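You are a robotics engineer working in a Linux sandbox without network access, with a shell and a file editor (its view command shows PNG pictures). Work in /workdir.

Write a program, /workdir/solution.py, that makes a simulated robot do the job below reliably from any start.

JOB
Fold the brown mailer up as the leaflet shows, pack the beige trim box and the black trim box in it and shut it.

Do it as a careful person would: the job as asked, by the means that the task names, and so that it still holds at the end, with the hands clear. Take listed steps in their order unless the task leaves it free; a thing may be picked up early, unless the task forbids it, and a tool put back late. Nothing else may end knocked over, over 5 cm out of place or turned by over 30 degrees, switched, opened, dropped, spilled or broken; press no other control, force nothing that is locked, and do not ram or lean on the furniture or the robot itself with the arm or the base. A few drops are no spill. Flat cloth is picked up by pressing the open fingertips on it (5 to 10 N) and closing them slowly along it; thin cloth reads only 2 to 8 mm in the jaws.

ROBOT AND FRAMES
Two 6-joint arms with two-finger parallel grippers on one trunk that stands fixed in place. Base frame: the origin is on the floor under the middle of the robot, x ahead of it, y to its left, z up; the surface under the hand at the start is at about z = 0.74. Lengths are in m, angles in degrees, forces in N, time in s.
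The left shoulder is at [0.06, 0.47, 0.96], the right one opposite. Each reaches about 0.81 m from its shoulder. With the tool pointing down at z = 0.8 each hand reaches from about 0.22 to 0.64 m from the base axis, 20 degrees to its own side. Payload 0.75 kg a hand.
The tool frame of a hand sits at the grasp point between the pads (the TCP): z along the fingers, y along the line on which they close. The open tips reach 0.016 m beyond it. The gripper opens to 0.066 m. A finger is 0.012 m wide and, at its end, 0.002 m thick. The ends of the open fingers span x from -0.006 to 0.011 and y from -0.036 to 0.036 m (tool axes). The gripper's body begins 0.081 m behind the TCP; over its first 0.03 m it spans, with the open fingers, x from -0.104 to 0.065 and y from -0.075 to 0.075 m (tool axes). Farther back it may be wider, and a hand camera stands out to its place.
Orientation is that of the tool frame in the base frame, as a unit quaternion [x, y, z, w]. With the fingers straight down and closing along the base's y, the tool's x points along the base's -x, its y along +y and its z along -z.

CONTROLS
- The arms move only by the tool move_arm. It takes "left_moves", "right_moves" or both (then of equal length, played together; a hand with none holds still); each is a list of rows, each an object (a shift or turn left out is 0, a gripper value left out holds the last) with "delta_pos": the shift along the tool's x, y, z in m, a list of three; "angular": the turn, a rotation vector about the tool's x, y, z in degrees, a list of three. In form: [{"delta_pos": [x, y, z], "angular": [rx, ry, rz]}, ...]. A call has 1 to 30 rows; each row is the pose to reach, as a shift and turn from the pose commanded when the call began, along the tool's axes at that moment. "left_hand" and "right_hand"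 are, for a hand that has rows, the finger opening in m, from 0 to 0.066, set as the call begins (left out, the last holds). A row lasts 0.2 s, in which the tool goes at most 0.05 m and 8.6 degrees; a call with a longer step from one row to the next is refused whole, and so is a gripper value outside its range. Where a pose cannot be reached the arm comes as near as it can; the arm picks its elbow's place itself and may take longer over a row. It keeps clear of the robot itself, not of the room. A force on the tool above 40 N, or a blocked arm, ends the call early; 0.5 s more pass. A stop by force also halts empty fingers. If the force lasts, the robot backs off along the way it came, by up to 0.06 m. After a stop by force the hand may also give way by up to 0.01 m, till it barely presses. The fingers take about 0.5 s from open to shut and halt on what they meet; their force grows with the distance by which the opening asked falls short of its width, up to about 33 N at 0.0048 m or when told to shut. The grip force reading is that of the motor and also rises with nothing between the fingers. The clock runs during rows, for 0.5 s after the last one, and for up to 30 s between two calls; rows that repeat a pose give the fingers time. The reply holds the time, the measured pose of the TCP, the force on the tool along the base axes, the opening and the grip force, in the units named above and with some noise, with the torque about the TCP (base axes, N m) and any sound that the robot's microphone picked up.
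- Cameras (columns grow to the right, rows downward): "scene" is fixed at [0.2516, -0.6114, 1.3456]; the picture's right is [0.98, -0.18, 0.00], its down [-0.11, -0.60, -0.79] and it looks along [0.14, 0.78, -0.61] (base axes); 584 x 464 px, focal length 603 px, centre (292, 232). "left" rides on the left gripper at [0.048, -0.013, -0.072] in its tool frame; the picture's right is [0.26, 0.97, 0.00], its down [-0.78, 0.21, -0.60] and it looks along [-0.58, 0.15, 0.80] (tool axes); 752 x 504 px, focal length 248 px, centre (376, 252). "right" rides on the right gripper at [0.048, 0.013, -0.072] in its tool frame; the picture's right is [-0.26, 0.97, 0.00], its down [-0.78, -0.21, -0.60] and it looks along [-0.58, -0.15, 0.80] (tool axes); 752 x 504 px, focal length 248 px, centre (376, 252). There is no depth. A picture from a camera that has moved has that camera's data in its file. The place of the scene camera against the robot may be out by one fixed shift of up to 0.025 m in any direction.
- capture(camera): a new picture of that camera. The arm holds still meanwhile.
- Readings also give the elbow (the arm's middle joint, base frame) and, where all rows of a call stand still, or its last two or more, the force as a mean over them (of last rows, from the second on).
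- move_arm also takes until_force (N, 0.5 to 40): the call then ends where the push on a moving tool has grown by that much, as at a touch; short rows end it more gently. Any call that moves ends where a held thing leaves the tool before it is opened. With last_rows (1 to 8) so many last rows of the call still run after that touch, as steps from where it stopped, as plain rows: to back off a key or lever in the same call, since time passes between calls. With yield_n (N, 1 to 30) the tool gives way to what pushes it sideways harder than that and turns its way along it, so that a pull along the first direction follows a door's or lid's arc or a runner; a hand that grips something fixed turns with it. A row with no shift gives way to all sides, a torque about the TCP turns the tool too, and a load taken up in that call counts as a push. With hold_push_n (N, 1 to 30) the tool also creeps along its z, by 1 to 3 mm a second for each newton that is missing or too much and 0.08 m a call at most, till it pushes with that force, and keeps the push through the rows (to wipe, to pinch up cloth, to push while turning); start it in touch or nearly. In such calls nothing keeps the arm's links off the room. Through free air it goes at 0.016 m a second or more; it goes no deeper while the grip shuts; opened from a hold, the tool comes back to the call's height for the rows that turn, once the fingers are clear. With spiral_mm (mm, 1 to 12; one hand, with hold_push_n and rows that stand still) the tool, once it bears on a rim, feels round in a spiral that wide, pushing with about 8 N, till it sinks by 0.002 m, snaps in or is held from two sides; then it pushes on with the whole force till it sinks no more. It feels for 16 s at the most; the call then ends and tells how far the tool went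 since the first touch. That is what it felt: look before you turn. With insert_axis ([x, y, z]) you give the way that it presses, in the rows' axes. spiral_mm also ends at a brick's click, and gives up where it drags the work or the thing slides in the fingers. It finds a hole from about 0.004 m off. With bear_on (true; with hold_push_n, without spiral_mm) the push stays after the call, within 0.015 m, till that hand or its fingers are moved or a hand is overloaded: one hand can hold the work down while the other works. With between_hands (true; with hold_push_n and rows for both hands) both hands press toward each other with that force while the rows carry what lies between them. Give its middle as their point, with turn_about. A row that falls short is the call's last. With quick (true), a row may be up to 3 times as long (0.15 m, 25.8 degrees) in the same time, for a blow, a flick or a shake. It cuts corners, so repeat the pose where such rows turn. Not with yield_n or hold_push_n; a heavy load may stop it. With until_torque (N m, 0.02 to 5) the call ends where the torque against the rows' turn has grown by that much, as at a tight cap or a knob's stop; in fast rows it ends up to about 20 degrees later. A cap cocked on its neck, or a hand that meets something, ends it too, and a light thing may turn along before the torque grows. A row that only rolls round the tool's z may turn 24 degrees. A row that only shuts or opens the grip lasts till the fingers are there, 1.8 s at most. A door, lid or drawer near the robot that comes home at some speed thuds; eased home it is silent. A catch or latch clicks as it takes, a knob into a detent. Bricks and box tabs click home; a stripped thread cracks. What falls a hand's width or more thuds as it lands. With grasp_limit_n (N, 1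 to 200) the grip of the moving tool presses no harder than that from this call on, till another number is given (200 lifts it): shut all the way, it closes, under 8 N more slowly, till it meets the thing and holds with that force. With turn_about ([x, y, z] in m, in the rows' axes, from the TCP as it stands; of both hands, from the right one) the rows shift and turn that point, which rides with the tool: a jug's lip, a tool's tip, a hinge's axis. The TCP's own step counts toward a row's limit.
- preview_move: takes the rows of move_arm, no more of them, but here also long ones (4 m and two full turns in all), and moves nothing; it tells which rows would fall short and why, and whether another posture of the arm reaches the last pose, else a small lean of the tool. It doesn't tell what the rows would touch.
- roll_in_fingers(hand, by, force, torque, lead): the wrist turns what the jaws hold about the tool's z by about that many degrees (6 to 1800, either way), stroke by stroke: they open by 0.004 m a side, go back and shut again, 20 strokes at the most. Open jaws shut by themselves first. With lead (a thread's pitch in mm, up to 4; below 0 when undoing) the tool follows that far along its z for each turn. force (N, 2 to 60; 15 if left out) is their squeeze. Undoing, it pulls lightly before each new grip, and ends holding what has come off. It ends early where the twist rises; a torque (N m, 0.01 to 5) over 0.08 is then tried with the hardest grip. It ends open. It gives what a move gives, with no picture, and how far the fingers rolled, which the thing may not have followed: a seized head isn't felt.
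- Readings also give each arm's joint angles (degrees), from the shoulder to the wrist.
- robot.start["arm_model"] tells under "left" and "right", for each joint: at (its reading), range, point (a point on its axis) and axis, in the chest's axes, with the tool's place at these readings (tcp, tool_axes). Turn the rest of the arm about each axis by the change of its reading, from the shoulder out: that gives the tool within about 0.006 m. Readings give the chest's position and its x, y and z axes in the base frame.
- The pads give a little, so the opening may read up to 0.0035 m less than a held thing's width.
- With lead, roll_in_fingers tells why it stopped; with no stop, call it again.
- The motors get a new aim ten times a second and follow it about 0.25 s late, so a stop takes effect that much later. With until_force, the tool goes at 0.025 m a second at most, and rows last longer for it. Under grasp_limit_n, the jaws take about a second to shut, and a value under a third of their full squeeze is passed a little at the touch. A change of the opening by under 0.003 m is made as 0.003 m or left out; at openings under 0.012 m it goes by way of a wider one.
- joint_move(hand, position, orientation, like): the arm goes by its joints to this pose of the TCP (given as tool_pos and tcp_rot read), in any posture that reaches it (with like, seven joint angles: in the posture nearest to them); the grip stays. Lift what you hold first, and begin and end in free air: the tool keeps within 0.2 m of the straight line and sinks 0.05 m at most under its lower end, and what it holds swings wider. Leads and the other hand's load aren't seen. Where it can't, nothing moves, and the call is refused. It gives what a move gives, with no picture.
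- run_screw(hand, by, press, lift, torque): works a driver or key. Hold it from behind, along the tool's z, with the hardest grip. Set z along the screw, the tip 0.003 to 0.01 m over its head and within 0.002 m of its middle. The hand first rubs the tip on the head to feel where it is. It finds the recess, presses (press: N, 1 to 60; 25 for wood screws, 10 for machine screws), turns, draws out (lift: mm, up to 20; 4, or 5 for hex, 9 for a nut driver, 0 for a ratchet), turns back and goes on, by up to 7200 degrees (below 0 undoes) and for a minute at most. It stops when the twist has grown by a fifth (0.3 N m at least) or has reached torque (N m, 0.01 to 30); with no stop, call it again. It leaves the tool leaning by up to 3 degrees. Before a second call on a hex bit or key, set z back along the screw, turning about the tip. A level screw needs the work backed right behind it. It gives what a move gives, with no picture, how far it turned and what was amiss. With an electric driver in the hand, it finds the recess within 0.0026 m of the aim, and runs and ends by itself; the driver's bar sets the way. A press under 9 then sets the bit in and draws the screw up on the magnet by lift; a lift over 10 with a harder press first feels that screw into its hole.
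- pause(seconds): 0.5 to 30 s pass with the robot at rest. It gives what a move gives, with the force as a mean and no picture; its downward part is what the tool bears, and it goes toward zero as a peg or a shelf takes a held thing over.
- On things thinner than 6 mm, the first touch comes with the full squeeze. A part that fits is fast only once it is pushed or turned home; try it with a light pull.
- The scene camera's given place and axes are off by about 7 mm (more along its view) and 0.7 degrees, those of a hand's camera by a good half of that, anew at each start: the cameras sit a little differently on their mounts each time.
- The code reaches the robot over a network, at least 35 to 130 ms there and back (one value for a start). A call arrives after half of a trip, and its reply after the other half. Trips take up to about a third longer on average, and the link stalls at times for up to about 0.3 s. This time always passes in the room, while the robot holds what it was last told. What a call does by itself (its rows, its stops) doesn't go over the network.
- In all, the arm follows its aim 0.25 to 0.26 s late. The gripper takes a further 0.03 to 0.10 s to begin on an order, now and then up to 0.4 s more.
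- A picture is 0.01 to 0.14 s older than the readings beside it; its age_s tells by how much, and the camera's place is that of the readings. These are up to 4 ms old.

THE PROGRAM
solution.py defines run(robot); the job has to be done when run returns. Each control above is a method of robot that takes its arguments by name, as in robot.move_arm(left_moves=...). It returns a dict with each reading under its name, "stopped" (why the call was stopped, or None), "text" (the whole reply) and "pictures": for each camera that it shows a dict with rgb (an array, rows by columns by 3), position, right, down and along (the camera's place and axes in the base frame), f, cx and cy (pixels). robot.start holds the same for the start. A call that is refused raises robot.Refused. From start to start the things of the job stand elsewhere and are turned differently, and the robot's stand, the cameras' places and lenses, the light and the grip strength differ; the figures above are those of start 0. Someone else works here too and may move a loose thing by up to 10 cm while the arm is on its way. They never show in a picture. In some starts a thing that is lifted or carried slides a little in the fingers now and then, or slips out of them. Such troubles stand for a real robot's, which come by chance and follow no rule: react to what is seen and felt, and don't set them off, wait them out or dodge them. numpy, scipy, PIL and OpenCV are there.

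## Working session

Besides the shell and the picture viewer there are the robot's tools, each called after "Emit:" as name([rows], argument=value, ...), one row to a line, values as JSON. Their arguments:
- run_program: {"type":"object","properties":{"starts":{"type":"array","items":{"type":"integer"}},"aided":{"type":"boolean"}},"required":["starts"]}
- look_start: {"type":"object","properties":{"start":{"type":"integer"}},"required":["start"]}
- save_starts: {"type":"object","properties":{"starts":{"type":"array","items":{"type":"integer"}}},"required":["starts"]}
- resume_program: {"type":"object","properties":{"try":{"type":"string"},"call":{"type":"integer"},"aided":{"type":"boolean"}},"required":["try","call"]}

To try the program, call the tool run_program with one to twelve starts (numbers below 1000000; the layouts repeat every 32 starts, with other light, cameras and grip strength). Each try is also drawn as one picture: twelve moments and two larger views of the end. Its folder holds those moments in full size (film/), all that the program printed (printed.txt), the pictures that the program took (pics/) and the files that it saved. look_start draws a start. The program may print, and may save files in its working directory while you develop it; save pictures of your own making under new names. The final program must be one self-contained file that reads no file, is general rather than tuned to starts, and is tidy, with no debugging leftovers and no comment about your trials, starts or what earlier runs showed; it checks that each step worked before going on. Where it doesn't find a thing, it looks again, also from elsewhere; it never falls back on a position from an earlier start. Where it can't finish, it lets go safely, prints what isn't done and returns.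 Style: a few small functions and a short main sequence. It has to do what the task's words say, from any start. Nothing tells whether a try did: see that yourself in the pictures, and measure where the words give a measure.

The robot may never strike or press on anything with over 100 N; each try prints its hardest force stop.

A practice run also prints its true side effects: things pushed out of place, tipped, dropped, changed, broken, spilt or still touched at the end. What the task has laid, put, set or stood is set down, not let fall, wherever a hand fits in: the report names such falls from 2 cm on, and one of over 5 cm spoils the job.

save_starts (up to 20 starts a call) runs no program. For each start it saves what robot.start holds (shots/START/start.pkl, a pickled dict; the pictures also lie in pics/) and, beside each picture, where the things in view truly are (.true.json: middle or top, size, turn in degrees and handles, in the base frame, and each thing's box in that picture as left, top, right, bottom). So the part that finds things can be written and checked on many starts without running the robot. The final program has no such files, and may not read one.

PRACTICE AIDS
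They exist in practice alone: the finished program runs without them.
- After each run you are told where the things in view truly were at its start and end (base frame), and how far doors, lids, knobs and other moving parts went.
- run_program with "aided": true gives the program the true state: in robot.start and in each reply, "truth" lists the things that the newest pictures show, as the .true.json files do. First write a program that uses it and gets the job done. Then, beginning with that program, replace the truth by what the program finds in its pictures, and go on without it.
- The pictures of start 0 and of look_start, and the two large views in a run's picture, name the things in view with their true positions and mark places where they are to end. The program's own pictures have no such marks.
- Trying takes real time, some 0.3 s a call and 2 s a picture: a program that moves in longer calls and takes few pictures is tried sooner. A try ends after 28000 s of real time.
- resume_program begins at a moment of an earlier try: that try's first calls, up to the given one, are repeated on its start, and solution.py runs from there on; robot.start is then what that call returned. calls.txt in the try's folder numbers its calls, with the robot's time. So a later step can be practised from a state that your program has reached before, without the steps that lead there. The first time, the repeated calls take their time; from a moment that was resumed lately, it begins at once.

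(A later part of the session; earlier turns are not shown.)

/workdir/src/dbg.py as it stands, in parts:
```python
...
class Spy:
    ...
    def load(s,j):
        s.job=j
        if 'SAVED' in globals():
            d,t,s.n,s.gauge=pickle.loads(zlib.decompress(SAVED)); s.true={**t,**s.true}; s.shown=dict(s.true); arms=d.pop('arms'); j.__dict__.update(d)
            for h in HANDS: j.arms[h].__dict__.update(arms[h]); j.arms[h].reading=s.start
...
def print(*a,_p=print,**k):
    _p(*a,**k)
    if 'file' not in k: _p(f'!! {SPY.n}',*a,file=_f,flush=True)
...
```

```bash
cd /workdir; cat > t19.py <<'E'
import pickle,glob,numpy as np
from scipy.spatial.transform import Rotation as R
E={-230:[1,13,26,29],-280:[3,5,8,9,19,22,24,25,27,28],-330:[0,2,4,7,10,12,14,15,23,31],-380:[6,11,17,20,21],-430:[16,18,30]}
edge={k:e for e,v in E.items() for k in v}
rows=[]
for f in glob.glob('shots/*/start.pkl'):
    n=int(f.split('/')[1]); s=pickle.load(open(f,'rb'))
    r=np.array(s['right_tool_pos'])*1000; l=np.array(s['left_tool_pos'])*1000
    rows.append((n%32,n,edge[n%32],r.round(),r[1]-edge[n%32],l.round(),R.from_quat(s['right_tcp_rot']).as_matrix()[:,0].round(2)))
for r in sorted(rows,key=lambda r:r[:2]): print(*r[:4],round(r[4]),*r[5:])
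E
python t19.py; cat runs/118_start42/pics/000_right.json
```

```text
0 0 -330 [ 323. -143. 1054.] 187 [414. 222. 992.] [-1.   -0.    0.01]
1 1 -230 [350. -38. 971.] 192 [452. 375. 985.] [-1.   -0.01  0.01]
2 2 -330 [ 358. -216. 1021.] 114 [384. 163. 973.] [-1.   -0.    0.01]
3 3 -280 [344. -78. 984.] 202 [359. 269. 972.] [-1.   -0.    0.01]
3 35 -280 [ 350.  -57. 1024.] 223 [ 347.  234. 1072.] [-1.   -0.    0.01]
4 4 -330 [ 313. -164. 1070.] 166 [348.  59. 977.] [-1.   -0.    0.02]
5 5 -280 [ 337. -103.  992.] 177 [374. 187. 995.] [-1.   -0.01  0.02]
6 6 -380 [ 324. -142. 1018.] 238 [339.  98. 983.] [-1.   -0.    0.01]
7 7 -330 [ 437. -270. 1010.] 60 [ 324.  141. 1015.] [-1.    0.    0.01]
8 8 -280 [ 362. -671. 1025.] -391 [ 426.  304. 1012.] [-1.    0.    0.02]
8 200 -280 [ 361. -671.  978.] -391 [452. 298. 986.] [-1.    0.    0.02]
9 9 -280 [ 320. -150. 1009.] 130 [ 270.  106. 1061.] [-1.   -0.    0.01]
9 201 -280 [ 325. -140. 1053.] 140 [336. 107. 988.] [-1.   -0.    0.01]
10 10 -330 [ 434. -237.  986.] 93 [ 330.  126. 1010.] [-1.    0.    0.02]
10 202 -330 [ 365. -204.  980.] 126 [ 332.  121. 1028.] [-1.   -0.    0.01]
11 11 -380 [ 314. -162. 1030.] 218 [388. 155. 980.] [-1.   -0.01  0.01]
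11 43 -380 [ 349. -286. 1203.] 94 [333. 117. 986.] [-0.93  0.04 -0.37]
11 203 -380 [ 366. -262.  980.] 118 [ 339.   98. 1013.] [-1.   -0.    0.02]
12 12 -330 [ 321. -147. 1007.] 183 [ 338.  103. 1023.] [-1.   -0.01  0.01]
12 204 -330 [ 382. -240. 1020.] 90 [ 340.   96. 1004.] [-1.   -0.    0.02]
13 13 -230 [352. -39. 963.] 191 [ 424.  326. 1032.] [-1.   -0.    0.01]
13 205 -230 [ 286.  -49. 1071.] 181 [ 398.  340. 1039.] [-1.    0.    0.01]
14 14 -330 [ 323. -143. 1060.] 187 [ 326.  138. 1060.] [-1.   -0.01  0.01]
14 206 -330 [ 320. -150. 1030.] 180 [ 272.  100. 1062.] [-1.   -0.01  0.01]
15 15 -330 [ 328. -131. 1052.] 199 [375. 183. 997.] [-1.   -0.01  0.01]
15 207 -330 [ 336. -106. 1001.] 224 [333. 116. 990.] [-1.   -0.    0.01]
16 16 -430 [ 354. -222. 1029.] 208 [ 344.   77. 1019.] [-1.   -0.    0.01]
16 208 -430 [ 373. -270.  979.] 160 [ 280.   72. 1049.] [-1.   -0.    0.02]
17 17 -380 [ 366. -200.  967.] 180 [ 340.   94. 1034.] [-1.   -0.    0.02]
17 209 -380 [ 414. -246.  981.] 134 [ 272.  100. 1064.] [-1.   -0.    0.02]
18 18 -430 [ 415. -348. 1071.] 82 [352.  12. 990.] [-1.   -0.    0.02]
18 210 -430 [ 402. -381.  983.] 49 [352.  11. 994.] [-1.   -0.    0.02]
19 19 -280 [ 326. -139. 1060.] 141 [336. 110. 980.] [-1.    0.01  0.01]
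19 211 -280 [ 375. -179.  993.] 101 [ 270.  106. 1072.] [-1.   -0.01  0.02]
20 20 -380 [ 276. -754.  976.] -374 [ 339.   99. 1040.] [-1.    0.    0.02]
20 212 -380 [ 348. -276. 1068.] 104 [346.  68. 970.] [-1.   -0.    0.02]
21 21 -380 [ 355. -220.  989.] 160 [ 348.   65. 1027.] [-1.   -0.    0.01]
21 213 -380 [ 401. -284. 1009.] 96 [ 345.   80. 1039.] [-1.   -0.    0.02]
22 22 -280 [ 328. -132. 1002.] 148 [ 265.  117. 1069.] [-1.   -0.    0.01]
22 214 -280 [ 382. -171.  992.] 109 [ 327.  135. 1004.] [-1.   -0.    0.02]
23 23 -330 [ 334. -702. 1023.] -372 [388. 154. 980.] [-1.    0.    0.03]
23 215 -330 [ 415. -766.  988.] -436 [386. 158. 971.] [-1.   -0.01  0.02]
24 24 -280 [ 341.  -89. 1012.] 191 [413. 324. 983.] [-1.   -0.    0.01]
24 216 -280 [ 349.  -50. 1014.] 230 [ 403.  293. 1044.] [-1.   -0.01  0.01]
25 25 -280 [ 365. -663. 1039.] -383 [415. 317. 969.] [-1.    0.    0.01]
25 217 -280 [ 369. -286.  980.] -6 [ 421.  319. 1002.] [-0.46 -0.89 -0.  ]
26 26 -230 [352.   9. 961.] 239 [ 418.  402. 1058.] [-1.   -0.01  0.01]
27 27 -280 [ 282.  -66. 1045.] 214 [350. 228. 966.] [-1.   -0.    0.01]
28 28 -280 [ 336. -105.  982.] 175 [ 321.  149. 1063.] [-1.   -0.01  0.01]
29 29 -230 [343. -84. 994.] 146 [ 406.  324. 1070.] [-1.   -0.    0.01]
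30 30 -430 [ 312. -345. 1027.] 85 [ 290.    4. 1060.] [-1.   -0.    0.02]
31 31 -330 [ 384. -162.  975.] 168 [ 310.  170. 1049.] [-1.   -0.01  0.02]
{"position": [0.414, -0.2574, 1.0429], "right": [0.2607, 0.9653, -0.0156], "down": [0.7857, -0.2027, 0.5844], "along": [0.5609, -0.1646, -0.8113], "f": 247.8, "cx": 376.0, "cy": 252.0, "age_s": 0.037}
```

View /workdir/runs/118_start42/pics/000_right.png

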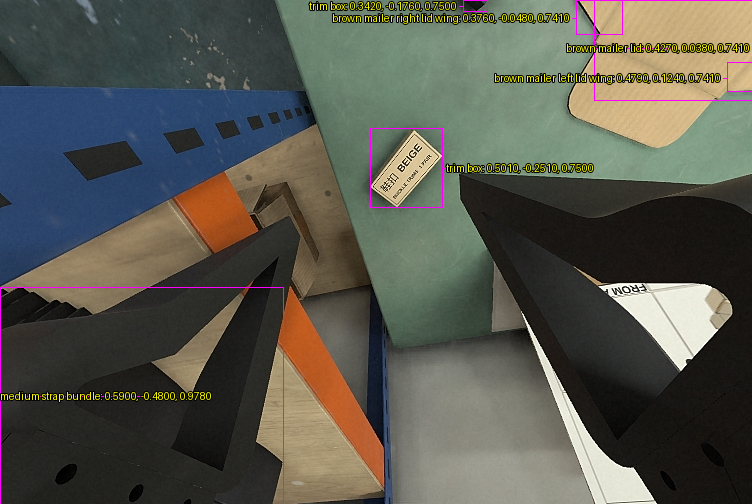

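```bash
cd /workdir; cat src/e_steps.py src/g_lid.py
```

```text
# ---------------------------------------------------------------- keeping the mailer in its place

TIGHT, LOOSE = (14, 13, 4), (22, 16, 7)  # how far it may be off in x, y and yaw


def drag(job):
    """Slides the flat blank towards its home under a fingertip of each hand."""
    start, paths = job.pose(), {}
    for hand, s in SIDE.items():
        spot = min(((s * 150, 25, CARD), (s * 110, 85, CARD), (s * 105, 180, CARD)),
                   key=lambda spot: abs(place(job.where, spot)[0] - 350))
        axes = job.square(Goal(spot, tilted(s * 15))).axes
        job.press(hand, Goal(spot, axes), 5)
        points = [place(np.linalg.inv(job.where) @ on_table(*start + (job.home - start) * share), spot)
                  for share in np.linspace(0, 1.1, 5)]
        paths[hand] = [job.within_reach(hand, Goal(b, axes, unit(b - a) * 2.5 + (0, 0, -5)))
                       for a, b in zip(points, points[1:])]
    job.play(paths, step=20)
    job.believe(dict(zip(POSE, job.home)))
    for hand in HANDS:
        job.lift(hand, 60)
        job.park(hand)


def hold_front(job, hand, force=18):
    """Pinches the front wall, keeping it upright and the mailer down on the table."""
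    s = SIDE[hand]
    grip = Goal((s * 32, job.on("front", 0, -100, CARD / 2)[1], 44), tilted(s * 35, 0, s * 90))
    job.travel(hand, shifted(grip, s * 120, -10, 130), shifted(grip, s * 35, 0, 60), opening=44)
    job.reach(hand, shifted(grip, s * 18, 0, 32))
    job.move(hand, grip, step=10)
    job.pinch(hand)
    job.move(hand, shifted(grip, w=-1, push=(0, 0, -force)))


def let_go(job, hand):
    s = SIDE[hand]
    job.relax(hand)
    job.jaws(hand, 30)
    job.move(hand, shifted(job.aim(hand), s * 35, 0, 60))
    job.park(hand, shifted(job.aim(hand), s * 85, -10, 70))


def slide(job):
    """Slides the mailer to its home by its front wall."""
    hand = "left" if job.mailer["y"] + job.home[1] > 120 else "right"
    hold_front(job, hand, 0)
    grip = job.aim(hand)
    job.believe(dict(zip(POSE, job.home)))
    job.move(hand, grip, grip, step=12)
    let_go(job, hand)


def bring_home(job, slack):
    for _ in range(5):
        if np.all(abs(job.pose() - job.home) < slack) or job.mailer["lid"] > 25:
            return
        before = dict(zip(POSE, job.pose()))
        job.attempt(slide if job.mailer["front"] > 70 else drag)
        job.look(before)
    if np.any(abs(job.pose() - job.home) > (40, 40, 15)):
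        raise Stuck("the mailer cannot be laid square")


def lay_at(job, x, y, yaw):
    """Lays the mailer where the wrists have the reach and the room for the next steps."""
    job.home = np.array([x, y, yaw])
    bring_home(job, TIGHT)


def fold(job, marks, step, *arguments, besides=None):
    """Repeats a step until the mailer is seen past all its marks. Other creases may move, as given in besides."""
    def short():
        return [name for name, mark in marks.items() if job.mailer[name] < mark]

    for slack in (LOOSE, LOOSE, TIGHT, TIGHT, TIGHT):
        if not short():
            return
        bring_home(job, slack)
        job.attempt(step, *arguments)
        job.look({**{name: mark + 10 for name, mark in marks.items()}, **(besides or {})})
    if short():
        raise Stuck(f"the mailer's {' and '.join(short())} would not fold")


# ---------------------------------------------------------------- front and back walls

def prick_up(job, s, edge, v, press, grip, angle):
    """Catches a flat panel's edge with one fingertip and tips it up about the other, so that a finger fits under."""
    hand = "left" if place(job.where, (s * 125, 0, 0))[1] > 0 else "right"
    arm = job.arms[hand]
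    lean = s * 2.3 + arm.skew
    level = Goal((s * (edge - 45), v, 0), tilted(lean), NO_PUSH, s * 17)
    job.travel(hand, shifted(level, w=60), opening=OPEN)
    job.reach(hand, shifted(level, w=10))
    job.bear_on(hand, shifted(level, w=2), press)
    middle = job.tip(hand)
    job.jaws(hand, 0, grip)
    opening = arm.opening()
    if opening < 30:
        arm.skew -= 2 * np.sign(job.tip(hand)[0] - middle[0])
        raise Missed("a fingertip slid over the card")
    pivot = job.aim(hand, s * opening / 2)
    tipped = pivot._replace(axes=tilted(lean - s * angle), push=(0, 0, -press))
    job.move(hand, tipped)
    job.pause()
    job.move(hand, shifted(tipped, w=2), opening=opening + 4)
    job.move(hand, shifted(pivot, w=45))
    job.park(hand)


def slip_under(job, e, swing, holder):
    """Holds the base down and slips a left finger under the ear and on under the back (e = 1) or front wall."""
    axes, wall = tilted(-60, 0, 0, swing), "back" if e > 0 else "front"
    if job.mailer[wall] < 10:
        fold(job, {f"left {wall} ear": 12}, prick_up, -1, 133.5, e * 81, 16, 8, 38)
    job.travel("left", Goal((-170, e * 92, 45), axes, NO_PUSH, 33), opening=OPEN)
    job.press("right", holder, 22)
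    job.reach("left", Goal((-142, e * 92, 10), axes, NO_PUSH, 33))
    job.move("left", Goal((-110, e * 95, 5), axes, NO_PUSH, 33), step=8)
    job.move("left", *[Goal((u, e * 96, w), axes, (push, 0, 0), 33)
                       for u, w, push in ((-95, 3, 0), (-87, 3, 2), (-80, 4, 4), (-74, 7, 4))], step=3)


def outside_wall(e, angle, u, r, gap=0):
    """A point r up the back (e = 1) or front wall, gap off its outer face, and the way that folds the wall."""
    inwards = np.array([0, -e * sin(angle), cos(angle)])
    return np.array([u, e * (54.1 + r * cos(angle)), 1.3 + r * sin(angle)]) - inwards * (1.3 + gap), inwards


def lift_back(job):
    def at(angle, u=-75, r=40, force=0):
        point, inwards = outside_wall(1, angle, u, r)
        push = inwards * force + (2 * (force and angle < 50), 0, 0)
        return Goal(point, tilted(-60, 0, angle, -12 * sin(angle) ** 3), push, 33)

    slip_under(job, 1, 0, Goal((10, -10, CARD), tilted(27, 0, -63, -30)))
    job.move("left", *[at(angle, force=3) for angle in (20, 30, 45, 60, 75, 90, 98)], step=4)
    job.pause()
    job.move("left", *[at(angle, -78, 38) for angle in (80, 60, 48)], at(45, -165, 42))
    job.lift("right")
    job.park("right")
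    job.park("left", Goal((-200, 40, 120), tilted(-45)))


def lift_front(job):
    def at(angle, u=-72, force=0):
        point, inwards = outside_wall(-1, angle, u, 37)
        push = inwards * force + (2 * bool(force), 0, 0)
        return Goal(point - (0, 8, 4), tilted(-60 + 10 * sin(angle) ** 2, 0, 0, -8 * cos(angle)), push, 33)

    slip_under(job, -1, -8, Goal((45, 20, CARD), tilted(27)))
    job.move("left", *[at(angle, force=3) for angle in (20, 30, 45, 60, 75, 90, 98)], step=4)
    job.pause()
    job.move("left", *[at(angle, -78) for angle in (80, 60, 45)], at(45, -165))
    job.lift("right")
    job.park("right")
    job.park("left", Goal((-200, -70, 120), tilted(-45)))


def fold_front(job):
    """Comes down before the front wall's top edge and folds the wall well past upright."""
    def at(angle, force=0):
        r, gap = (np.interp(angle, (30, 60, 90, 120, 150), keys) for keys in ((62, 56, 48, 45, 44), (17, 15, 9, 5, 3)))
        point, inwards = outside_wall(-1, angle, -30, r, gap)
        return Goal(point, tilted(-30), inwards * force)

    job.press("right", Goal((45, 20, CARD), tilted(27)), 22)
    rest = min(job.mailer["front"], 75)
    job.travel("left", shifted(at(rest), -30, -12, 60), opening=0)
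    job.reach("left", shifted(at(rest), -12, -12, 22))
    job.move("left", shifted(at(rest), v=-10), *[at(angle, 2) for angle in np.linspace(rest, 148, 9)], step=6)
    job.pause(8)
    job.move("left", *[at(angle) for angle in (130, 110, 90, 70)], shifted(at(70), -30, -5, 55), step=10)
    job.lift("right")
    job.park("right")
    job.park("left")


def fold_back(job):
    """Pushes the lid over from behind, then slides down it and folds the back wall well past upright."""
    def at(angle, u, r, gap, lean, pitch=0, force=0):
        point, inwards = outside_wall(1, angle, u, r, gap)
        return Goal(point, tilted(-lean, pitch), inwards * force)

    job.press("right", Goal((146, 0, CARD), tilted(30, 0, 90)), 22)
    rest = job.mailer["back"]
    job.travel("left", Goal((-190, 0, 130), tilted(-50)), at(rest, -165, 190, 45, 70), opening=0)
    over = [at(65, -45, 190, 15, 68), at(90, -45, 190, 9, 60), at(115, -35, 180, 4, 48), at(130, -25, 150, 2, 38)]
    down = [at(132, -20, 100, 1, 32, -8, 1), at(135, -20, 50, 1, 28, -15, 3), at(146, -20, 45, 1, 28, -10, 5),
            at(156, -20, 45, 1, 28, -5, 8)]
    job.move("left", at(rest, -45, 190, 45, 70), *over, step=15)
    job.move("left", *down, step=8)
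    job.pause(8)
    job.move("left", at(135, -20, 50, 1, 28, -15), at(128, -20, 100, 1, 32, -8), *over[:0:-1],
             at(72, -45, 190, 20, 65), at(72, -170, 190, 20, 65), step=20)
    job.park("left", Goal((-200, 0, 170), tilted(-50)))
    job.lift("right")
    job.park("right")


def raise_walls(job):
    lay_at(job, 342, job.lane() if job.lane() < 110 else 165, -93)
    for side in ("right", "left"):
        fold(job, {f"{side} inner": 9}, prick_up, SIDE[side], 217.5, 0, 22, 13, 38)
    job.home = np.array([352, job.lane(), -90])
    fold(job, {"back": 25}, lift_back)
    fold(job, {"front": 32}, lift_front)
    fold(job, {"front": 73}, fold_front, besides={f"{side} front ear": -8 for side in SIDE})
    lay_at(job, 352, job.lane(), -87)
    fold(job, {"back": 75}, fold_back, besides={f"{side} back ear": -12 for side in SIDE})


# ---------------------------------------------------------------- ears

# At each angle of an ear: the fingertip's height up the wall, and the hand's lean, roll and swing.
EAR_SWEEPS = {"back": ((0, 16, 48, -55, 10), (30, 16, 48, -55, 5), (60, 16, 48, -50, -10), (80, 16, 48, -35, -12),
                       (110, 20, 48, -10, -10), (140, 22, 50, 0, -12), (165, 22, 54, 0, -22)),
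              "front": ((0, 28, 36, 90, 0), (90, 26, 42, 90, -8), (130, 32, 36, 90, -6), (165, 40, 30, 90, 0))}


def fold_ear(job, hand, wall):
    """Sweeps an ear well past square, with the hand turned so that it clears the lid's wing."""
    s, e, ear = SIDE[hand], 1 if wall == "back" else -1, f"{hand} {wall} ear"
    angles, *columns = zip(*EAR_SWEEPS[wall])

    def at(angle, gap, r=37, rise=0, force=0):
        height, lean, roll, swing = (np.interp(angle, angles, column) for column in columns)
        panel = folded({**job.mailer, ear: angle})[ear]
        point = place(panel, (s * (85 + r), e * (54.1 + height + rise), -gap))
        return Goal(point, tilted(s * lean, 0, s * roll, s * swing), panel[:3, 2] * force)

    start = min(job.mailer[ear], 60) - 10
    job.travel(hand, Goal((s * 155, e * 50, 110), at(0, 0).axes), at(start, 16, 46, 36), opening=0)
    job.reach(hand, at(start, 16, 42, 5))
    job.move(hand, *[at(angle, 5, force=2) for angle in np.linspace(start + 10, 168, 12)], step=8)
    job.pause(4)
    job.move(hand, *[at(angle, 7) for angle in (145, 125, 105, 85)], shifted(at(80, 45), w=35), step=15)


def fold_two_ears(job, hand):
    hold_front(job, OTHER[hand])
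    job.look({"front": 88}, [hand])
    for wall in ("back", "front"):
        if job.mailer[f"{hand} {wall} ear"] < 82:
            fold_ear(job, hand, wall)
    job.park(hand)
    let_go(job, OTHER[hand])


def stand_back(job):
    """Pushes the back wall upright again, by the root of the left wing."""
    def at(angle, u=-98, gap=0, force=0):
        point, inwards = outside_wall(1, angle, u, 98, gap + 6)
        return Goal(point, tilted(-62, 0, 30, -25), inwards * force)

    rest = min(job.mailer["back"] - 4, 62)
    hold_front(job, "right")
    job.travel("left", Goal((-200, 20, 130), tilted(-50)), at(rest, -170, 8), opening=0)
    job.move("left", at(rest, gap=8), at(75, force=0.5), at(92, force=1), step=10)
    job.pause()
    job.move("left", at(75), at(75, -170, 10), step=15)
    job.park("left", Goal((-200, 20, 130), tilted(-50)))
    let_go(job, "right")


def fold_ears(job):
    lay_at(job, 362, job.lane(), -87)
    for side in ("right", "left"):
        fold(job, {f"{side} back ear": 82, f"{side} front ear": 82}, fold_two_ears, side, besides={"back": 68})
    fold(job, {"back": 78}, stand_back)


# ---------------------------------------------------------------- side walls

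def raise_side(job, hand):
    """Slips the shut fingers under a side flap and stands it up."""
    s, rest = SIDE[hand], job.mailer[f"{hand} outer"]

    def at(angle, r, lean, along=0, up=0):
        point = (s * (88 + r * cos(angle) + 2 * sin(angle)), -5, r * sin(angle))
        return Goal(point, tilted(s * lean), (-s * (along * cos(angle) + up * sin(angle)), 0, up * cos(angle)))

    if rest < 20:
        job.travel(hand, Goal((s * 234, -5, 60), tilted(s * 32)), opening=0)
        job.reach(hand, Goal((s * 232, -5, 5), tilted(s * 32)))
        job.move(hand, Goal((s * 215, -5, 4), tilted(s * 32), (-s, 0, 0)), step=6)
        way = [at(12, 122, 32, 1.5), at(25, 117, 36, 1.5), at(40, 104, 44), at(55, 80, 52)]
    else:
        job.travel(hand, Goal((s * 225, -5, 90), tilted(s * 55)), opening=0)
        job.reach(hand, Goal((s * 215, -5, 22), tilted(s * 58)))
        way = [at(20, 62, 62), at(40, 54, 62), at(55, 54, 60)]
    job.move(hand, *way, at(70, 60, 55, up=2), at(80, 56, 58, up=2), step=8)


# The fingertip's u and w, the hand's lean and pitch, the opening, and the pushes downwards and inwards.
BREAK_TOP = ((99, 76, 62, 0, 22, 0, 0), (91, 76, 62, 0, 22, 0, 0), (87, 76, 62, 0, 22, 0, 2), (83, 75.5, 62, 0, 22, 1, 5),
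             (79, 73, 62, 0, 25, 3, 6), (75, 68, 62, 0, 31, 5, 4))
ROLL_OVER = ((89.5, 44, 61, 0, 44, 0, 1), (89.5, 38, 57, 2, 44, 1, 1), (89.5, 32, 47, 5, 41, 1, 1),
             (89.5, 32, 32, 10, 33, 1, 1), (89, 29, 14, 20, 31, 1, 0), (89, 20, 0, 25, 36, 0, 0))


def roll_side(job, hand):
    """Bends the inner wall over the ears with the upper finger, while the lower one braces the outer wall."""
    s = SIDE[hand]
    for keys, finger in ((BREAK_TOP, s), (ROLL_OVER, -s)):
        for u, w, lean, pitch, opening, down, inwards in keys:
            goal = Goal((s * u, -5, w), tilted(s * lean, pitch), (-s * inwards, 0, -down), finger * opening / 2)
            job.move(hand, goal, step=6, opening=opening)


def lock_side(job, hand, clicks):
    """Pinches the double wall shut while pulling up, so that its tabs glide over the base, then wipes them home."""
    s = SIDE[hand]

    def at(opening, w, down=0):
        return Goal((s * 89.5, -3, w), tilted(0, 25), (0, 0, -down), -s * opening / 2)

    for pull, grip in ((3, 8), (5, 12), (5, 6), (7, 10)):
        job.move(hand, at(26, 21), opening=26)
        job.move(hand, at(12, 21, -pull), opening=0)
        job.pause(0.5)
        job.move(hand, at(9, 22), opening=0, grip=grip)
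        job.pause(0.5)
        job.move(hand, at(9, 20, grip), at(9, 16, 2 * grip), step=2)
        job.relax(hand)
        if job.clicks < clicks:
            job.jaws(hand, 0)
        if job.clicks >= clicks:
            break
    job.jaws(hand, 22)
    job.move(hand, Goal((s * 85, -6, 50), tilted(0, 25)), Goal((s * 85, -25, 105), tilted(0, 25)))
    job.park(hand)


def locked(side):
    """How a side's creases stand once its tabs have clicked home."""
    angles = {"tabs": 1, "outer": 90, "top": 82, "inner": 97, "back ear": 90, "front ear": 90}
    return {f"{side} {name}": angle for name, angle in angles.items()}


def fold_side(job, hand):
    clicks = job.clicks
    hold_front(job, OTHER[hand])
    job.look(hands=[hand])
    try:
        raise_side(job, hand)
        roll_side(job, hand)
        lock_side(job, hand, clicks + 2)
    finally:
        if job.clicks > clicks:
            job.believe(locked(hand))
    let_go(job, OTHER[hand])


def fold_sides(job):
    for side, home in (("right", (348, job.lane(), -87)), ("left", (382, 42, -97))):
        lay_at(job, *home)
        fold(job, {f"{side} outer": 82, f"{side} tabs": 1}, fold_side, side, besides=locked(side))
        job.believe(locked(side))


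# ---------------------------------------------------------------- the lid

LID_HINGE, LID_LENGTH = np.array([0, 54.1, 64.3]), 104.6


def hold_lid(job, hand):
    """Pinches the tuck flap from above, which keeps the lid upright."""
    s = SIDE[hand]
    grip = Goal(job.on("tuck", s * 28, 262, CARD / 2), tilted(s * 42, 0, -s * 90))
    job.travel(hand, shifted(grip, s * 130, -30, 55), shifted(grip, s * 50, 0, 50), opening=56)
    job.reach(hand, shifted(grip, s * 24, 0, 30))
    job.move(hand, grip, step=10)
    job.pinch(hand)
    job.move(hand, Goal((s * 28, 52, 209), grip.axes, (0, 0, -5)), step=5)
    job.believe({"back": 90, "lid": 0, "tuck": 0})


def let_lid_go(job, hand):
    s = SIDE[hand]
    job.relax(hand)
    job.jaws(hand, 50)
    job.move(hand, shifted(job.aim(hand), s * 50, 0, 50))
    job.park(hand, shifted(job.aim(hand), s * 70, -30, 10))


def fold_wing(job, hand):
    """Sweeps a wing forwards with the front finger, then squeezes it against the lid."""
    s, wing = SIDE[hand], f"{hand} wing"

    def axes(lean=55):
        return tilted(s * lean, 0, -s * 90)

    def at(angle, gap=3, force=0):
        panel, share = folded({**job.mailer, wing: angle})[wing], np.clip(angle / 90, 0, 1)
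        point = place(panel, (s * (121 - 6 * share), 161 + 18 * share, -gap))
        return Goal(point, axes(35 + 20 * share), panel[:3, 2] * force, s * 34)

    start = min(job.mailer[wing], 75)
    hold_lid(job, OTHER[hand])
    job.travel(hand, Goal((s * 175, 10, 200), axes(35)), shifted(at(start, 22), s * 30, 0, 50), opening=OPEN)
    job.reach(hand, at(start, 16))
    job.move(hand, *[at(angle, force=2) for angle in np.linspace(start, 135, 10)], step=6)
    job.move(hand, Goal(job.on("lid", s * 42, 177, 4), axes()), opening=9)
    job.pause(4)
    job.move(hand, Goal(job.on("lid", s * 46, 177, 24), axes()), opening=60)
    job.move(hand, Goal(job.on("lid", s * 120, 215, 30), axes(50)), step=12)
    job.park(hand, Goal((s * 170, -10, 200), axes(35)))
    let_lid_go(job, OTHER[hand])


def hold_wall(job):
    """Presses on the top of the right wall, outside the lid's way."""
    job.press("right", Goal((84, -5, 66), tilted(47)), 12, above=45)
    if job.tip("right")[2] < 60:
        raise Missed("the fingers slipped off the wall")


def on_tuck(lid, tuck, u, r, gap=0):
    """A point r along the tuck flap and gap off its outer face, with the lid and the flap at these angles."""
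    return LID_HINGE + turn(x=lid) @ ((u, 0, LID_LENGTH) + turn(x=tuck) @ (0, gap, r))


def fold_tuck(job):
    """Takes the tuck flap by its faces and bends it past square, with the lid leant back."""
    def at(lid, tuck, r=30, u=-15):
        return Goal(on_tuck(lid, tuck, u, r), turn(x=lid + tuck) @ tilted(-16, 0, 90))

    now = job.mailer["back"] + job.mailer["lid"] - 90, job.mailer["tuck"]
    hold_wall(job)
    job.travel("left", at(*now, 100, -110), at(*now, 85, -40), opening=50)
    job.reach("left", at(*now, 65, -25))
    job.move("left", at(*now), step=10)
    job.pinch("left", 25)
    job.move("left", *[at(lid, tuck) for lid, tuck in ((0, 20), (-4, 44), (-8, 66), (-12, 87), (-16, 109))
                       if tuck > now[1]], step=8)
    job.pause(4)
    job.move("left", at(-8, 75), at(-3, 55), step=10)
    job.jaws("left", 30)
    job.move("left", at(-3, 55, 85))
    job.park("left", at(-3, 40, 100, -110))
    job.lift("right", 130)
    job.park("right")


# As the lid comes down: its angle, the tuck flap's angle and the hand's pitch.
CRADLE = ((6, 114, 3), (20, 115, 5), (32, 115, 10), (45, 116, 16), (55, 117, 20), (61, 116, 22), (67, 112, 22), (72, 106, 22))


def lid_axes(pitch):
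    return turn(x=pitch) @ tilted(-15, 0, 90)


def on_lid(lid, pitch, force=0, gap=1.3):
    return Goal(LID_HINGE + turn(x=lid) @ (10, gap, 78), lid_axes(pitch), (0, 0, -force), 22)


def lower_lid(job, lid, tuck):
    """Brings the lid down with one finger on it, while the other steers the tuck flap in behind the front wall."""
    def on_flap(lid, tuck, pitch, opening, r, gap=1.3, force=0):
        return Goal(on_tuck(lid, tuck, 10, r, gap), lid_axes(pitch), (0, force / 3, -force), -opening / 2)

    def cradled(lid, tuck, pitch, force=3.5):
        return on_flap(lid, tuck, pitch, 44, (44 * cos(lid - pitch) - 1.8) / sin(tuck), force=force)

    pitch = np.interp(lid, (6, 55), (0, 20))
    above = on_flap(lid, tuck, pitch, OPEN, 75, 30)
    job.travel("left", shifted(above, -110, -10, 20), above, opening=OPEN)
    job.reach("left", on_flap(lid, tuck, pitch, OPEN, 47, 14))
    job.move("left", *[on_flap(lid + 1, angle, pitch, OPEN, 46, force=1) for angle in np.linspace(tuck, 114, 5)], step=6)
    first, *rest = [key for key in CRADLE if key[0] > lid]
    job.move("left", cradled(max(lid, 6), 114, max(pitch, 3), 1), opening=44)
    job.move("left", *[cradled(*key) for key in [first] + rest], on_lid(75, 14, 4), on_lid(80, 5, 4), step=6)


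def shut_lid(job):
    lid = job.mailer["back"] + job.mailer["lid"] - 90
    hold_wall(job)
    if lid < 66:
        lower_lid(job, lid, job.mailer["tuck"])
    else:
        job.travel("left", shifted(on_lid(lid, 0), -80, 0, 90), on_lid(lid, 0, gap=30), opening=44)
    job.move("left", on_lid(85, 0, 4), on_lid(90, -3, 5), on_lid(90, -3, 8), step=4)
    job.pause(8)
    for hand in HANDS:
        job.lift(hand, 130)
        job.park(hand)


def close(job):
    y = max(job.edge + 370, 38)
    lay_at(job, 368, y, -87 - y / 20)
    for side in ("right", "left"):
        fold(job, {f"{side} wing": 88}, fold_wing, side)
    fold(job, {"tuck": 42}, fold_tuck)
    fold(job, {"lid": 85}, shut_lid, besides={"lid": 91, "tuck": 88})
```

```bash
cd /workdir; cat src/f_boxes.py src/b_things.py; cat mk.sh rs.sh s.sh o.sh ed.py
```

```text
# ---------------------------------------------------------------- the trim boxes

SQUARE = on_table(0, 0, -90)
# Points on the outside of a hand: the fingers, the rail they run on and the cameras.
HULL = np.array([(x, side * y, z) for side in (-1, 1) for x, y, z in (
    (0, 45, -10), (0, 58, -45), (28, 76, -81), (-28, 76, -81), (28, 40, -81), (67, 25, -80), (-104, 25, -98),
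    (-112, 25, -125), (-60, 25, -110))])
# Blocks that the standing mailer fills, as middle and half size.
MAILER_BLOCKS = (((0, 0, 0), (90, 56, 66)), ((0, 85, 110), (130, 34, 116)))


def survey(job, aside=0):
    """Two views from the right hand that cover the table's right part."""
    views = []
    for pitch in (-12, 35):
        job.travel("right", moved(np.linalg.inv(job.where) @ SQUARE, Goal((150 + aside, 325, 260), tilted(0, pitch))))
        views += job.views(["right"])
    return views


def find_boxes(job, count):
    """The places (x, y, yaw) of the boxes on the table. If some are missing, they are sought from elsewhere too."""
    views = []
    for aside in (0, -90, 40):
        views += survey(job, aside)
        job.edge = job.edge or find_edge(views)
        boxes = BoxFinder(views, job.mailer, job.edge).boxes()
        if len(boxes) >= count:
            break
    return boxes


def spot_box(job, box):
    """Finds a box anew from close above it."""
    finder = BoxFinder(job.views(["right"]), job.mailer, job.edge)
    seen = finder.fit(*box[:2])
    seen[2] = box[2] + (seen[2] - box[2] + 90) % 180 - 90
    if not finder.is_box(seen):
        raise Missed("the box has moved")
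    return seen


def room(job, joints, standing):
    """How far the right arm keeps from the rack beside the table, the trunk, its limits and the standing mailer."""
    if joints is None:
        return -100
    tool, points, _ = chain("right", joints)
    hull, arm = place(tool, HULL), np.linspace(points[2], points[3], 12)

    def from_rack(some):
        return np.hypot(np.maximum(385 - some[:, 0], 0), np.maximum(some[:, 1] - job.edge + 18, 0)).min()

    gaps = [from_rack(hull), from_rack(arm) - 35, np.hypot(*np.maximum(hull[:, ::2] - (170, 840), 0).T).min(),
            points[3, 0] - 175, 2 * (joints[2] - 25), 2 * (joints[4] - 15), 2 * (170 - abs(joints[[3, 5]]).max())]
    local = place(np.linalg.inv(job.where), hull)
    gaps += [(abs(local - middle) - half).max(axis=1).min() for middle, half in MAILER_BLOCKS if standing]
    return min(gaps)


def room_along(job, goals, standing):
    """The least room on the way from the right arm's present posture to the first goal, and straight on to the rest."""
    tools = [tool_at(moved(job.where, goal)) for goal in goals]
    postures = [joints_for("right", part_way(a, b, share))
                for a, b in zip(tools, tools[1:]) for share in np.linspace(0, 1, 9)]
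    if any(joints is None for joints in postures) or abs(np.diff(postures, axis=0)).max() > 90:
        return -100
    postures += list(np.linspace(job.arms["right"].joints, postures[0], 12))
    return min(room(job, joints, standing) for joints in postures)


def astride(job, box, pitch, lean=0, w=0):
    """The goal with the open jaws astride a box, the wrist pitched along its length."""
    return shifted(moved(np.linalg.inv(job.where) @ on_table(*box), Goal((0, 0, 5), tilted(lean, pitch, 180))), w=w)


def plan_carry(job, box, way_from, standing):
    """The roomiest way to take a box and carry it on: its room, the box's place as taken, the pitch and the lean."""
    def rate(box, pitch, lean):
        goals = [astride(job, box, pitch, lean, w) for w in (70, 0)]
        goals += way_from(goals[-1], pitch)[:3 if standing else None]
        return min(room_along(job, goals, standing), 25) - (pitch - 13 + abs(lean)) / 3

    options = [(box + (0, 0, flip), pitch, lean) for flip in (0, 180) for pitch in (13, 21, 29) for lean in (0, -10, 10)]
    return max(((rate(*option), *option) for option in options), key=lambda rated: rated[0])


def pull_box(job, box, standing):
    """Draws a box that cannot be grasped towards the open table, under the shut fingertips."""
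    way = unit(np.array([380, job.edge + 150]) - box[:2]) * 70

    def goals(lean, pitch, roll):
        return [moved(np.linalg.inv(job.where) @ on_table(*box[:2] + way * share, -90),
                      Goal((0, 0, w), tilted(lean, pitch, roll))) for share, w in ((0, 80), (0, 20), (1, 20), (1, 80))]

    options = [(lean, pitch, roll) for lean in range(-30, 31, 10) for pitch in (0, 15, 30, 45) for roll in (0, 90, -90)]
    above, first, last, _ = goals(*max(options, key=lambda option: min(room_along(job, goals(*option), standing), 30)
                                       - np.hypot(*option[:2]) / 10))
    job.press("right", first, 4)
    job.move("right", shifted(last, push=(0, 0, -4)), step=12)
    job.lift("right", 80)


def holds_box(job):
    return 38 < job.arms["right"].opening() < 45


def check_grip(job):
    if not holds_box(job):
        raise Missed("the box is not in the jaws")


def approach_box(job, box, way_from, standing):
    """Comes over a box, and gives the goal and the pitch with which to take it; one that cannot be taken is drawn nearer."""
    for _ in range(3):
        rating, planned, pitch, lean = plan_carry(job, box, way_from, standing)
        if rating < 5:
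            pull_box(job, box, standing)
            raise Missed("the box had to be drawn nearer first")
        job.travel("right", astride(job, planned, pitch, lean, 70), opening=OPEN)
        box = spot_box(job, planned)
        if np.all(abs(box - planned) < 15):
            return astride(job, box, pitch, lean), pitch
    raise Missed("the box has moved")


def grasp_box(job, grasp):
    job.reach("right", shifted(grasp, w=28))
    job.move("right", shifted(grasp, w=7), shifted(grasp, w=7), step=8)
    if job.tip("right")[2] > 17:
        raise Missed("a finger came down on the box")
    job.move("right", grasp, grasp, step=8)
    job.jaws("right", 0, 8)
    check_grip(job)


def carry_box(job, box, way_from, standing=False):
    """Takes a box with a light grip, carries it along a way and sets it down at the end, or else where it lay."""
    grasp, pitch = approach_box(job, box, way_from, standing)
    grasp_box(job, grasp)
    *way, above, end = way_from(grasp, pitch)
    job.carrying = True
    try:
        for goal in way:
            job.move("right", goal, step=25)
            check_grip(job)
        with suppress(Missed):
            job.reach("right", above, step=12)
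        check_grip(job)
        job.move("right", end, end, step=4)
    except Missed:
        job.pause()
        job.arms["right"].restart()
        if holds_box(job):
            job.lift("right", max(goal.point[2] for goal in way))
            job.move("right", *way[1::-1], grasp, step=12)
        job.jaws("right", 48)
        raise
    finally:
        job.carrying = False
    job.jaws("right", 48)
    job.move("right", above, way[-1], step=15)


def corners_of(box):
    return place(on_table(*box), [(u, v, 0) for u in (-21, 21) for v in (-38, 38)])[:, :2]


def set_aside(job, box, others):
    """Sets a box down along the table's right edge."""
    def free(x):
        gaps = [corners_of(other) - (x, job.edge + 50) for other in others]
        return all(gap[:, 0].min() > 45 or gap[:, 0].max() < -45 or gap[:, 1].min() > 50 for gap in gaps)

    def way_from(grasp, pitch):
        return [shifted(grasp, w=35)] + [astride(job, spot, pitch, 0, w) for w in (35, 15, 0)]

    spot = next(filter(free, range(285, 460, 5)), 460), job.edge + 50, 180
    carry_box(job, box, way_from)
    job.lift("right", 90)


def clear_table(job):
    """Moves the boxes out of the blank's way."""
    for _ in range(12):
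        boxes = sorted(find_boxes(job, 2), key=lambda box: np.hypot(*box[:2] - shoulder("right")[:2]))
        in_the_way = [i for i, box in enumerate(boxes) if corners_of(box)[:, 1].max() > job.lane() - 265]
        if not in_the_way:
            job.park("right")
            return job.look()
        job.attempt(set_aside, boxes.pop(in_the_way[0]), boxes)
    raise Stuck("a trim box stays in the way")


def pack_box(job, box, u, w):
    def way_from(grasp, pitch):
        axes = tilted(3, pitch, 180)
        return [shifted(grasp, w=88), Goal((160, -35, 95), axes), Goal((u, -15, 95), axes), Goal((u, -4, 60), axes),
                Goal((u, 5, w + 19), axes), Goal((u, 6, w), axes)]

    carry_box(job, box, way_from, standing=True)
    job.lift("right", 110)


def look_inside(job):
    """For each u across the mailer's floor, the length along v that boxes take up."""
    job.travel("right", Goal((0, -50, 135), tilted(3, 25, 180)))
    return boxes_inside(job.views(["right"])[0], job.where)


def free_place(taken):
    """The u and the w at which the next box can be set down: on the floor, or else on the box that lies in the way."""
    for u in (-26, 23, 28):
        if taken[abs(FLOOR_U - u) <= 21].sum() < 400:
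            return u, 7
    return np.clip(np.average(FLOOR_U, weights=taken), -26, 26), 27


def pack(job):
    lay_at(job, 375, 38, -90)
    for _ in range(10):
        taken = look_inside(job)
        packed = round(taken.sum() / 3600)
        boxes = find_boxes(job, 2 - packed)
        if not boxes:
            break
        job.attempt(pack_box, min(boxes, key=lambda box: box[0]), *free_place(taken))
    if boxes or not packed:
        raise Stuck("a trim box could not be packed")
    if packed < 2:
        print("No trim box is left on the table, but only one shows in the mailer.")
    job.park("right")
    job.look()


def find_edge(views):
    """The y at which the table ends on the right."""
    balance = np.zeros(450)
    for view in views:
        x, y = view.ground()
        strip = view.unhidden & (abs(x - 560) < 80)
        balance += np.histogram(-y[strip], 450, (100, 550), weights=view.table[strip] - 0.5)[0]
    return -100.0 - np.argmax(np.cumsum(balance))


def box_faces(box, margin=0, floor=0):
    """The top and the four sides of a trim box at (x, y, yaw)."""
    outline = np.array([(-1, -1), (1, -1), (1, 1), (-1, 1)]) * (21 + margin, 38 + margin)
    bottom, top = (place(on_table(*box), np.column_stack([outline, np.full(4, floor + w)])) for w in (0, 20))
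    return [top] + [np.array([top[i - 1], top[i], bottom[i], bottom[i - 1]]) for i in range(4)]


class BoxFinder:
    """Finds trim boxes by their silhouettes against the green table."""

    def __init__(self, views, mailer, edge):
        self.views, self.votes = views, []
        card = card_faces(panel_frames([mailer[name] for name in STATE]))
        for view in views:
            x, y = view.ground()
            covered = cv2.dilate(view.cover(card, view.camera), np.ones((7, 7)))
            told = view.unhidden & (covered == 0) & (x > 235) & (y > edge + 3)
            bare = view.table & (view.tint < np.median(view.tint[view.table]) / 2)
            self.votes.append(halved(told * np.where(bare, -1, ~view.table | view.dark)))

    def tally(self, faces):
        """The votes for a box, the votes against it and the pixels within a silhouette."""
        within = np.concatenate([vote[view.cover(faces, view.camera, 0.5) > 0]
                                 for view, vote in zip(self.views, self.votes)])
        return np.array([within[within > 0].sum(), -within[within < 0].sum(), len(within) + 1])

    def score(self, box):
        faces = box_faces(box)
        return sum(view.overlap(faces, view.camera, vote) for view, vote in zip(self.views, self.votes))

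    def fit(self, x, y):
        """The box near a place that fits best."""
        box = max((np.array([x, y, yaw], float) for yaw in range(0, 180, 15)), key=self.score)
        for size in (8, 8, 8, 4, 4, 4, 2, 2, 1):
            for step in np.eye(3) * size:
                box = max((box + k * step for k in (0, -1, 1, -2, 2)), key=self.score)
        return box

    def is_box(self, box):
        """Whether a silhouette is filled, with bare table round it."""
        inside = self.tally(box_faces(box))
        ring = self.tally(box_faces(box, 14)) - self.tally(box_faces(box, 4))
        return inside[0] > max(0.35 * inside[2], 3 * inside[1]) and ring[1] > max(0.35 * ring[2], 2 * ring[0])

    def boxes(self):
        """The boxes within the right hand's reach, two at the most."""
        grid = np.stack(np.meshgrid(np.arange(240, 660, 4), np.arange(-440, 280, 4), TABLE + 12), axis=-1)[:, :, 0]
        pixels = [view.project(grid, view.camera) / 2 for view in self.views]
        untried, found = np.linalg.norm(grid - shoulder("right"), axis=2) < 780, []
        while len(found) < 2:
            plan = cv2.blur(sum(map(sample, self.votes, pixels)), (8, 8)) * untried
            if plan.max() < 0.3:
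                break
            seed = grid.reshape(-1, 3)[plan.argmax(), :2]
            untried &= np.linalg.norm(grid[..., :2] - seed, axis=2) > 28
            box = self.fit(*seed)
            if self.is_box(box):
                found.append(box)
                for view, vote in zip(self.views, self.votes):
                    vote[(view.cover(box_faces(box, 4), view.camera, 0.5) > 0) & (vote > 0)] = 0
        return found


FLOOR_U, FLOOR_V = np.arange(-78, 79), np.arange(-48, 53)


def boxes_inside(view, where):
    """For each u across the mailer's floor, the length along v that the boxes' printed tops take up."""
    grid = np.dstack(np.meshgrid(FLOOR_U, FLOOR_V, 23))
    plan = cv2.GaussianBlur(sample(np.exp(view.shade), view.project(place(where, grid), view.camera)), (0, 0), 0.6)
    lines = cv2.morphologyEx(plan, cv2.MORPH_GRADIENT, np.ones((3, 3))) > 0.17 * np.percentile(plan, 80)
    filled = cv2.morphologyEx(np.pad(np.uint8(lines), 12), cv2.MORPH_CLOSE, np.ones((11, 11)))
    return cv2.morphologyEx(filled, cv2.MORPH_OPEN, np.ones((19, 19)))[12:-12, 12:-12].sum(axis=0)
#!/bin/bash
cd /workdir/src; cat [a-h]_*.py dbg.py "$@" > ../solution.py; python3 -m py_compile ../solution.py
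#!/bin/bash
# rs.sh RUN CALL script
cd /workdir; python3 -c "
import pickle,glob
print('SAVED='+repr(pickle.load(open(glob.glob('runs/$1*/states.pkl')[0],'rb'))[$2]))" > src/_state.py
./mk.sh _state.py $3
#!/bin/bash
# s.sh RUN : summary
for d in /workdir/runs/$1 /workdir/runs/$1_*; do [ -d $d ] || continue; echo "--- $d"; grep -E "^==|^!!|calibration|boxes|look .*:|look . 0\.[0-7]" $d/out.txt | grep -v "^== [0-9]*  >> STAGE" | cut -c1-${W:-150}; grep -A12 Traceback $d/printed.txt; done
#!/bin/bash
# o.sh RUN [from call] [to call]
for d in /workdir/runs/$1 /workdir/runs/$1_*; do [ -d $d ] || continue; echo "--- $d"; awk -v a=${2:-0} -v b=${3:-99999} '/^[#.][0-9]/{n=substr($1,2)+0} n>=a&&n<=b&&!/^\./' $d/out.txt | cut -c1-${W:-170}; tail -4 $d/printed.txt; done
def edit(p,*pairs):
    p='/workdir/src/'+p; s=open(p).read()
    for a,b in pairs:
        assert s.count(a)==1,(p,a,s.count(a))
        s=s.replace(a,b)
    open(p,'w').write(s)
def cut(p,a,b,new):
    p='/workdir/src/'+p; s=open(p).read(); i=s.index(a); j=s.index(b,i) if b else len(s); open(p,'w').write(s[:i]+new+s[j:])
```

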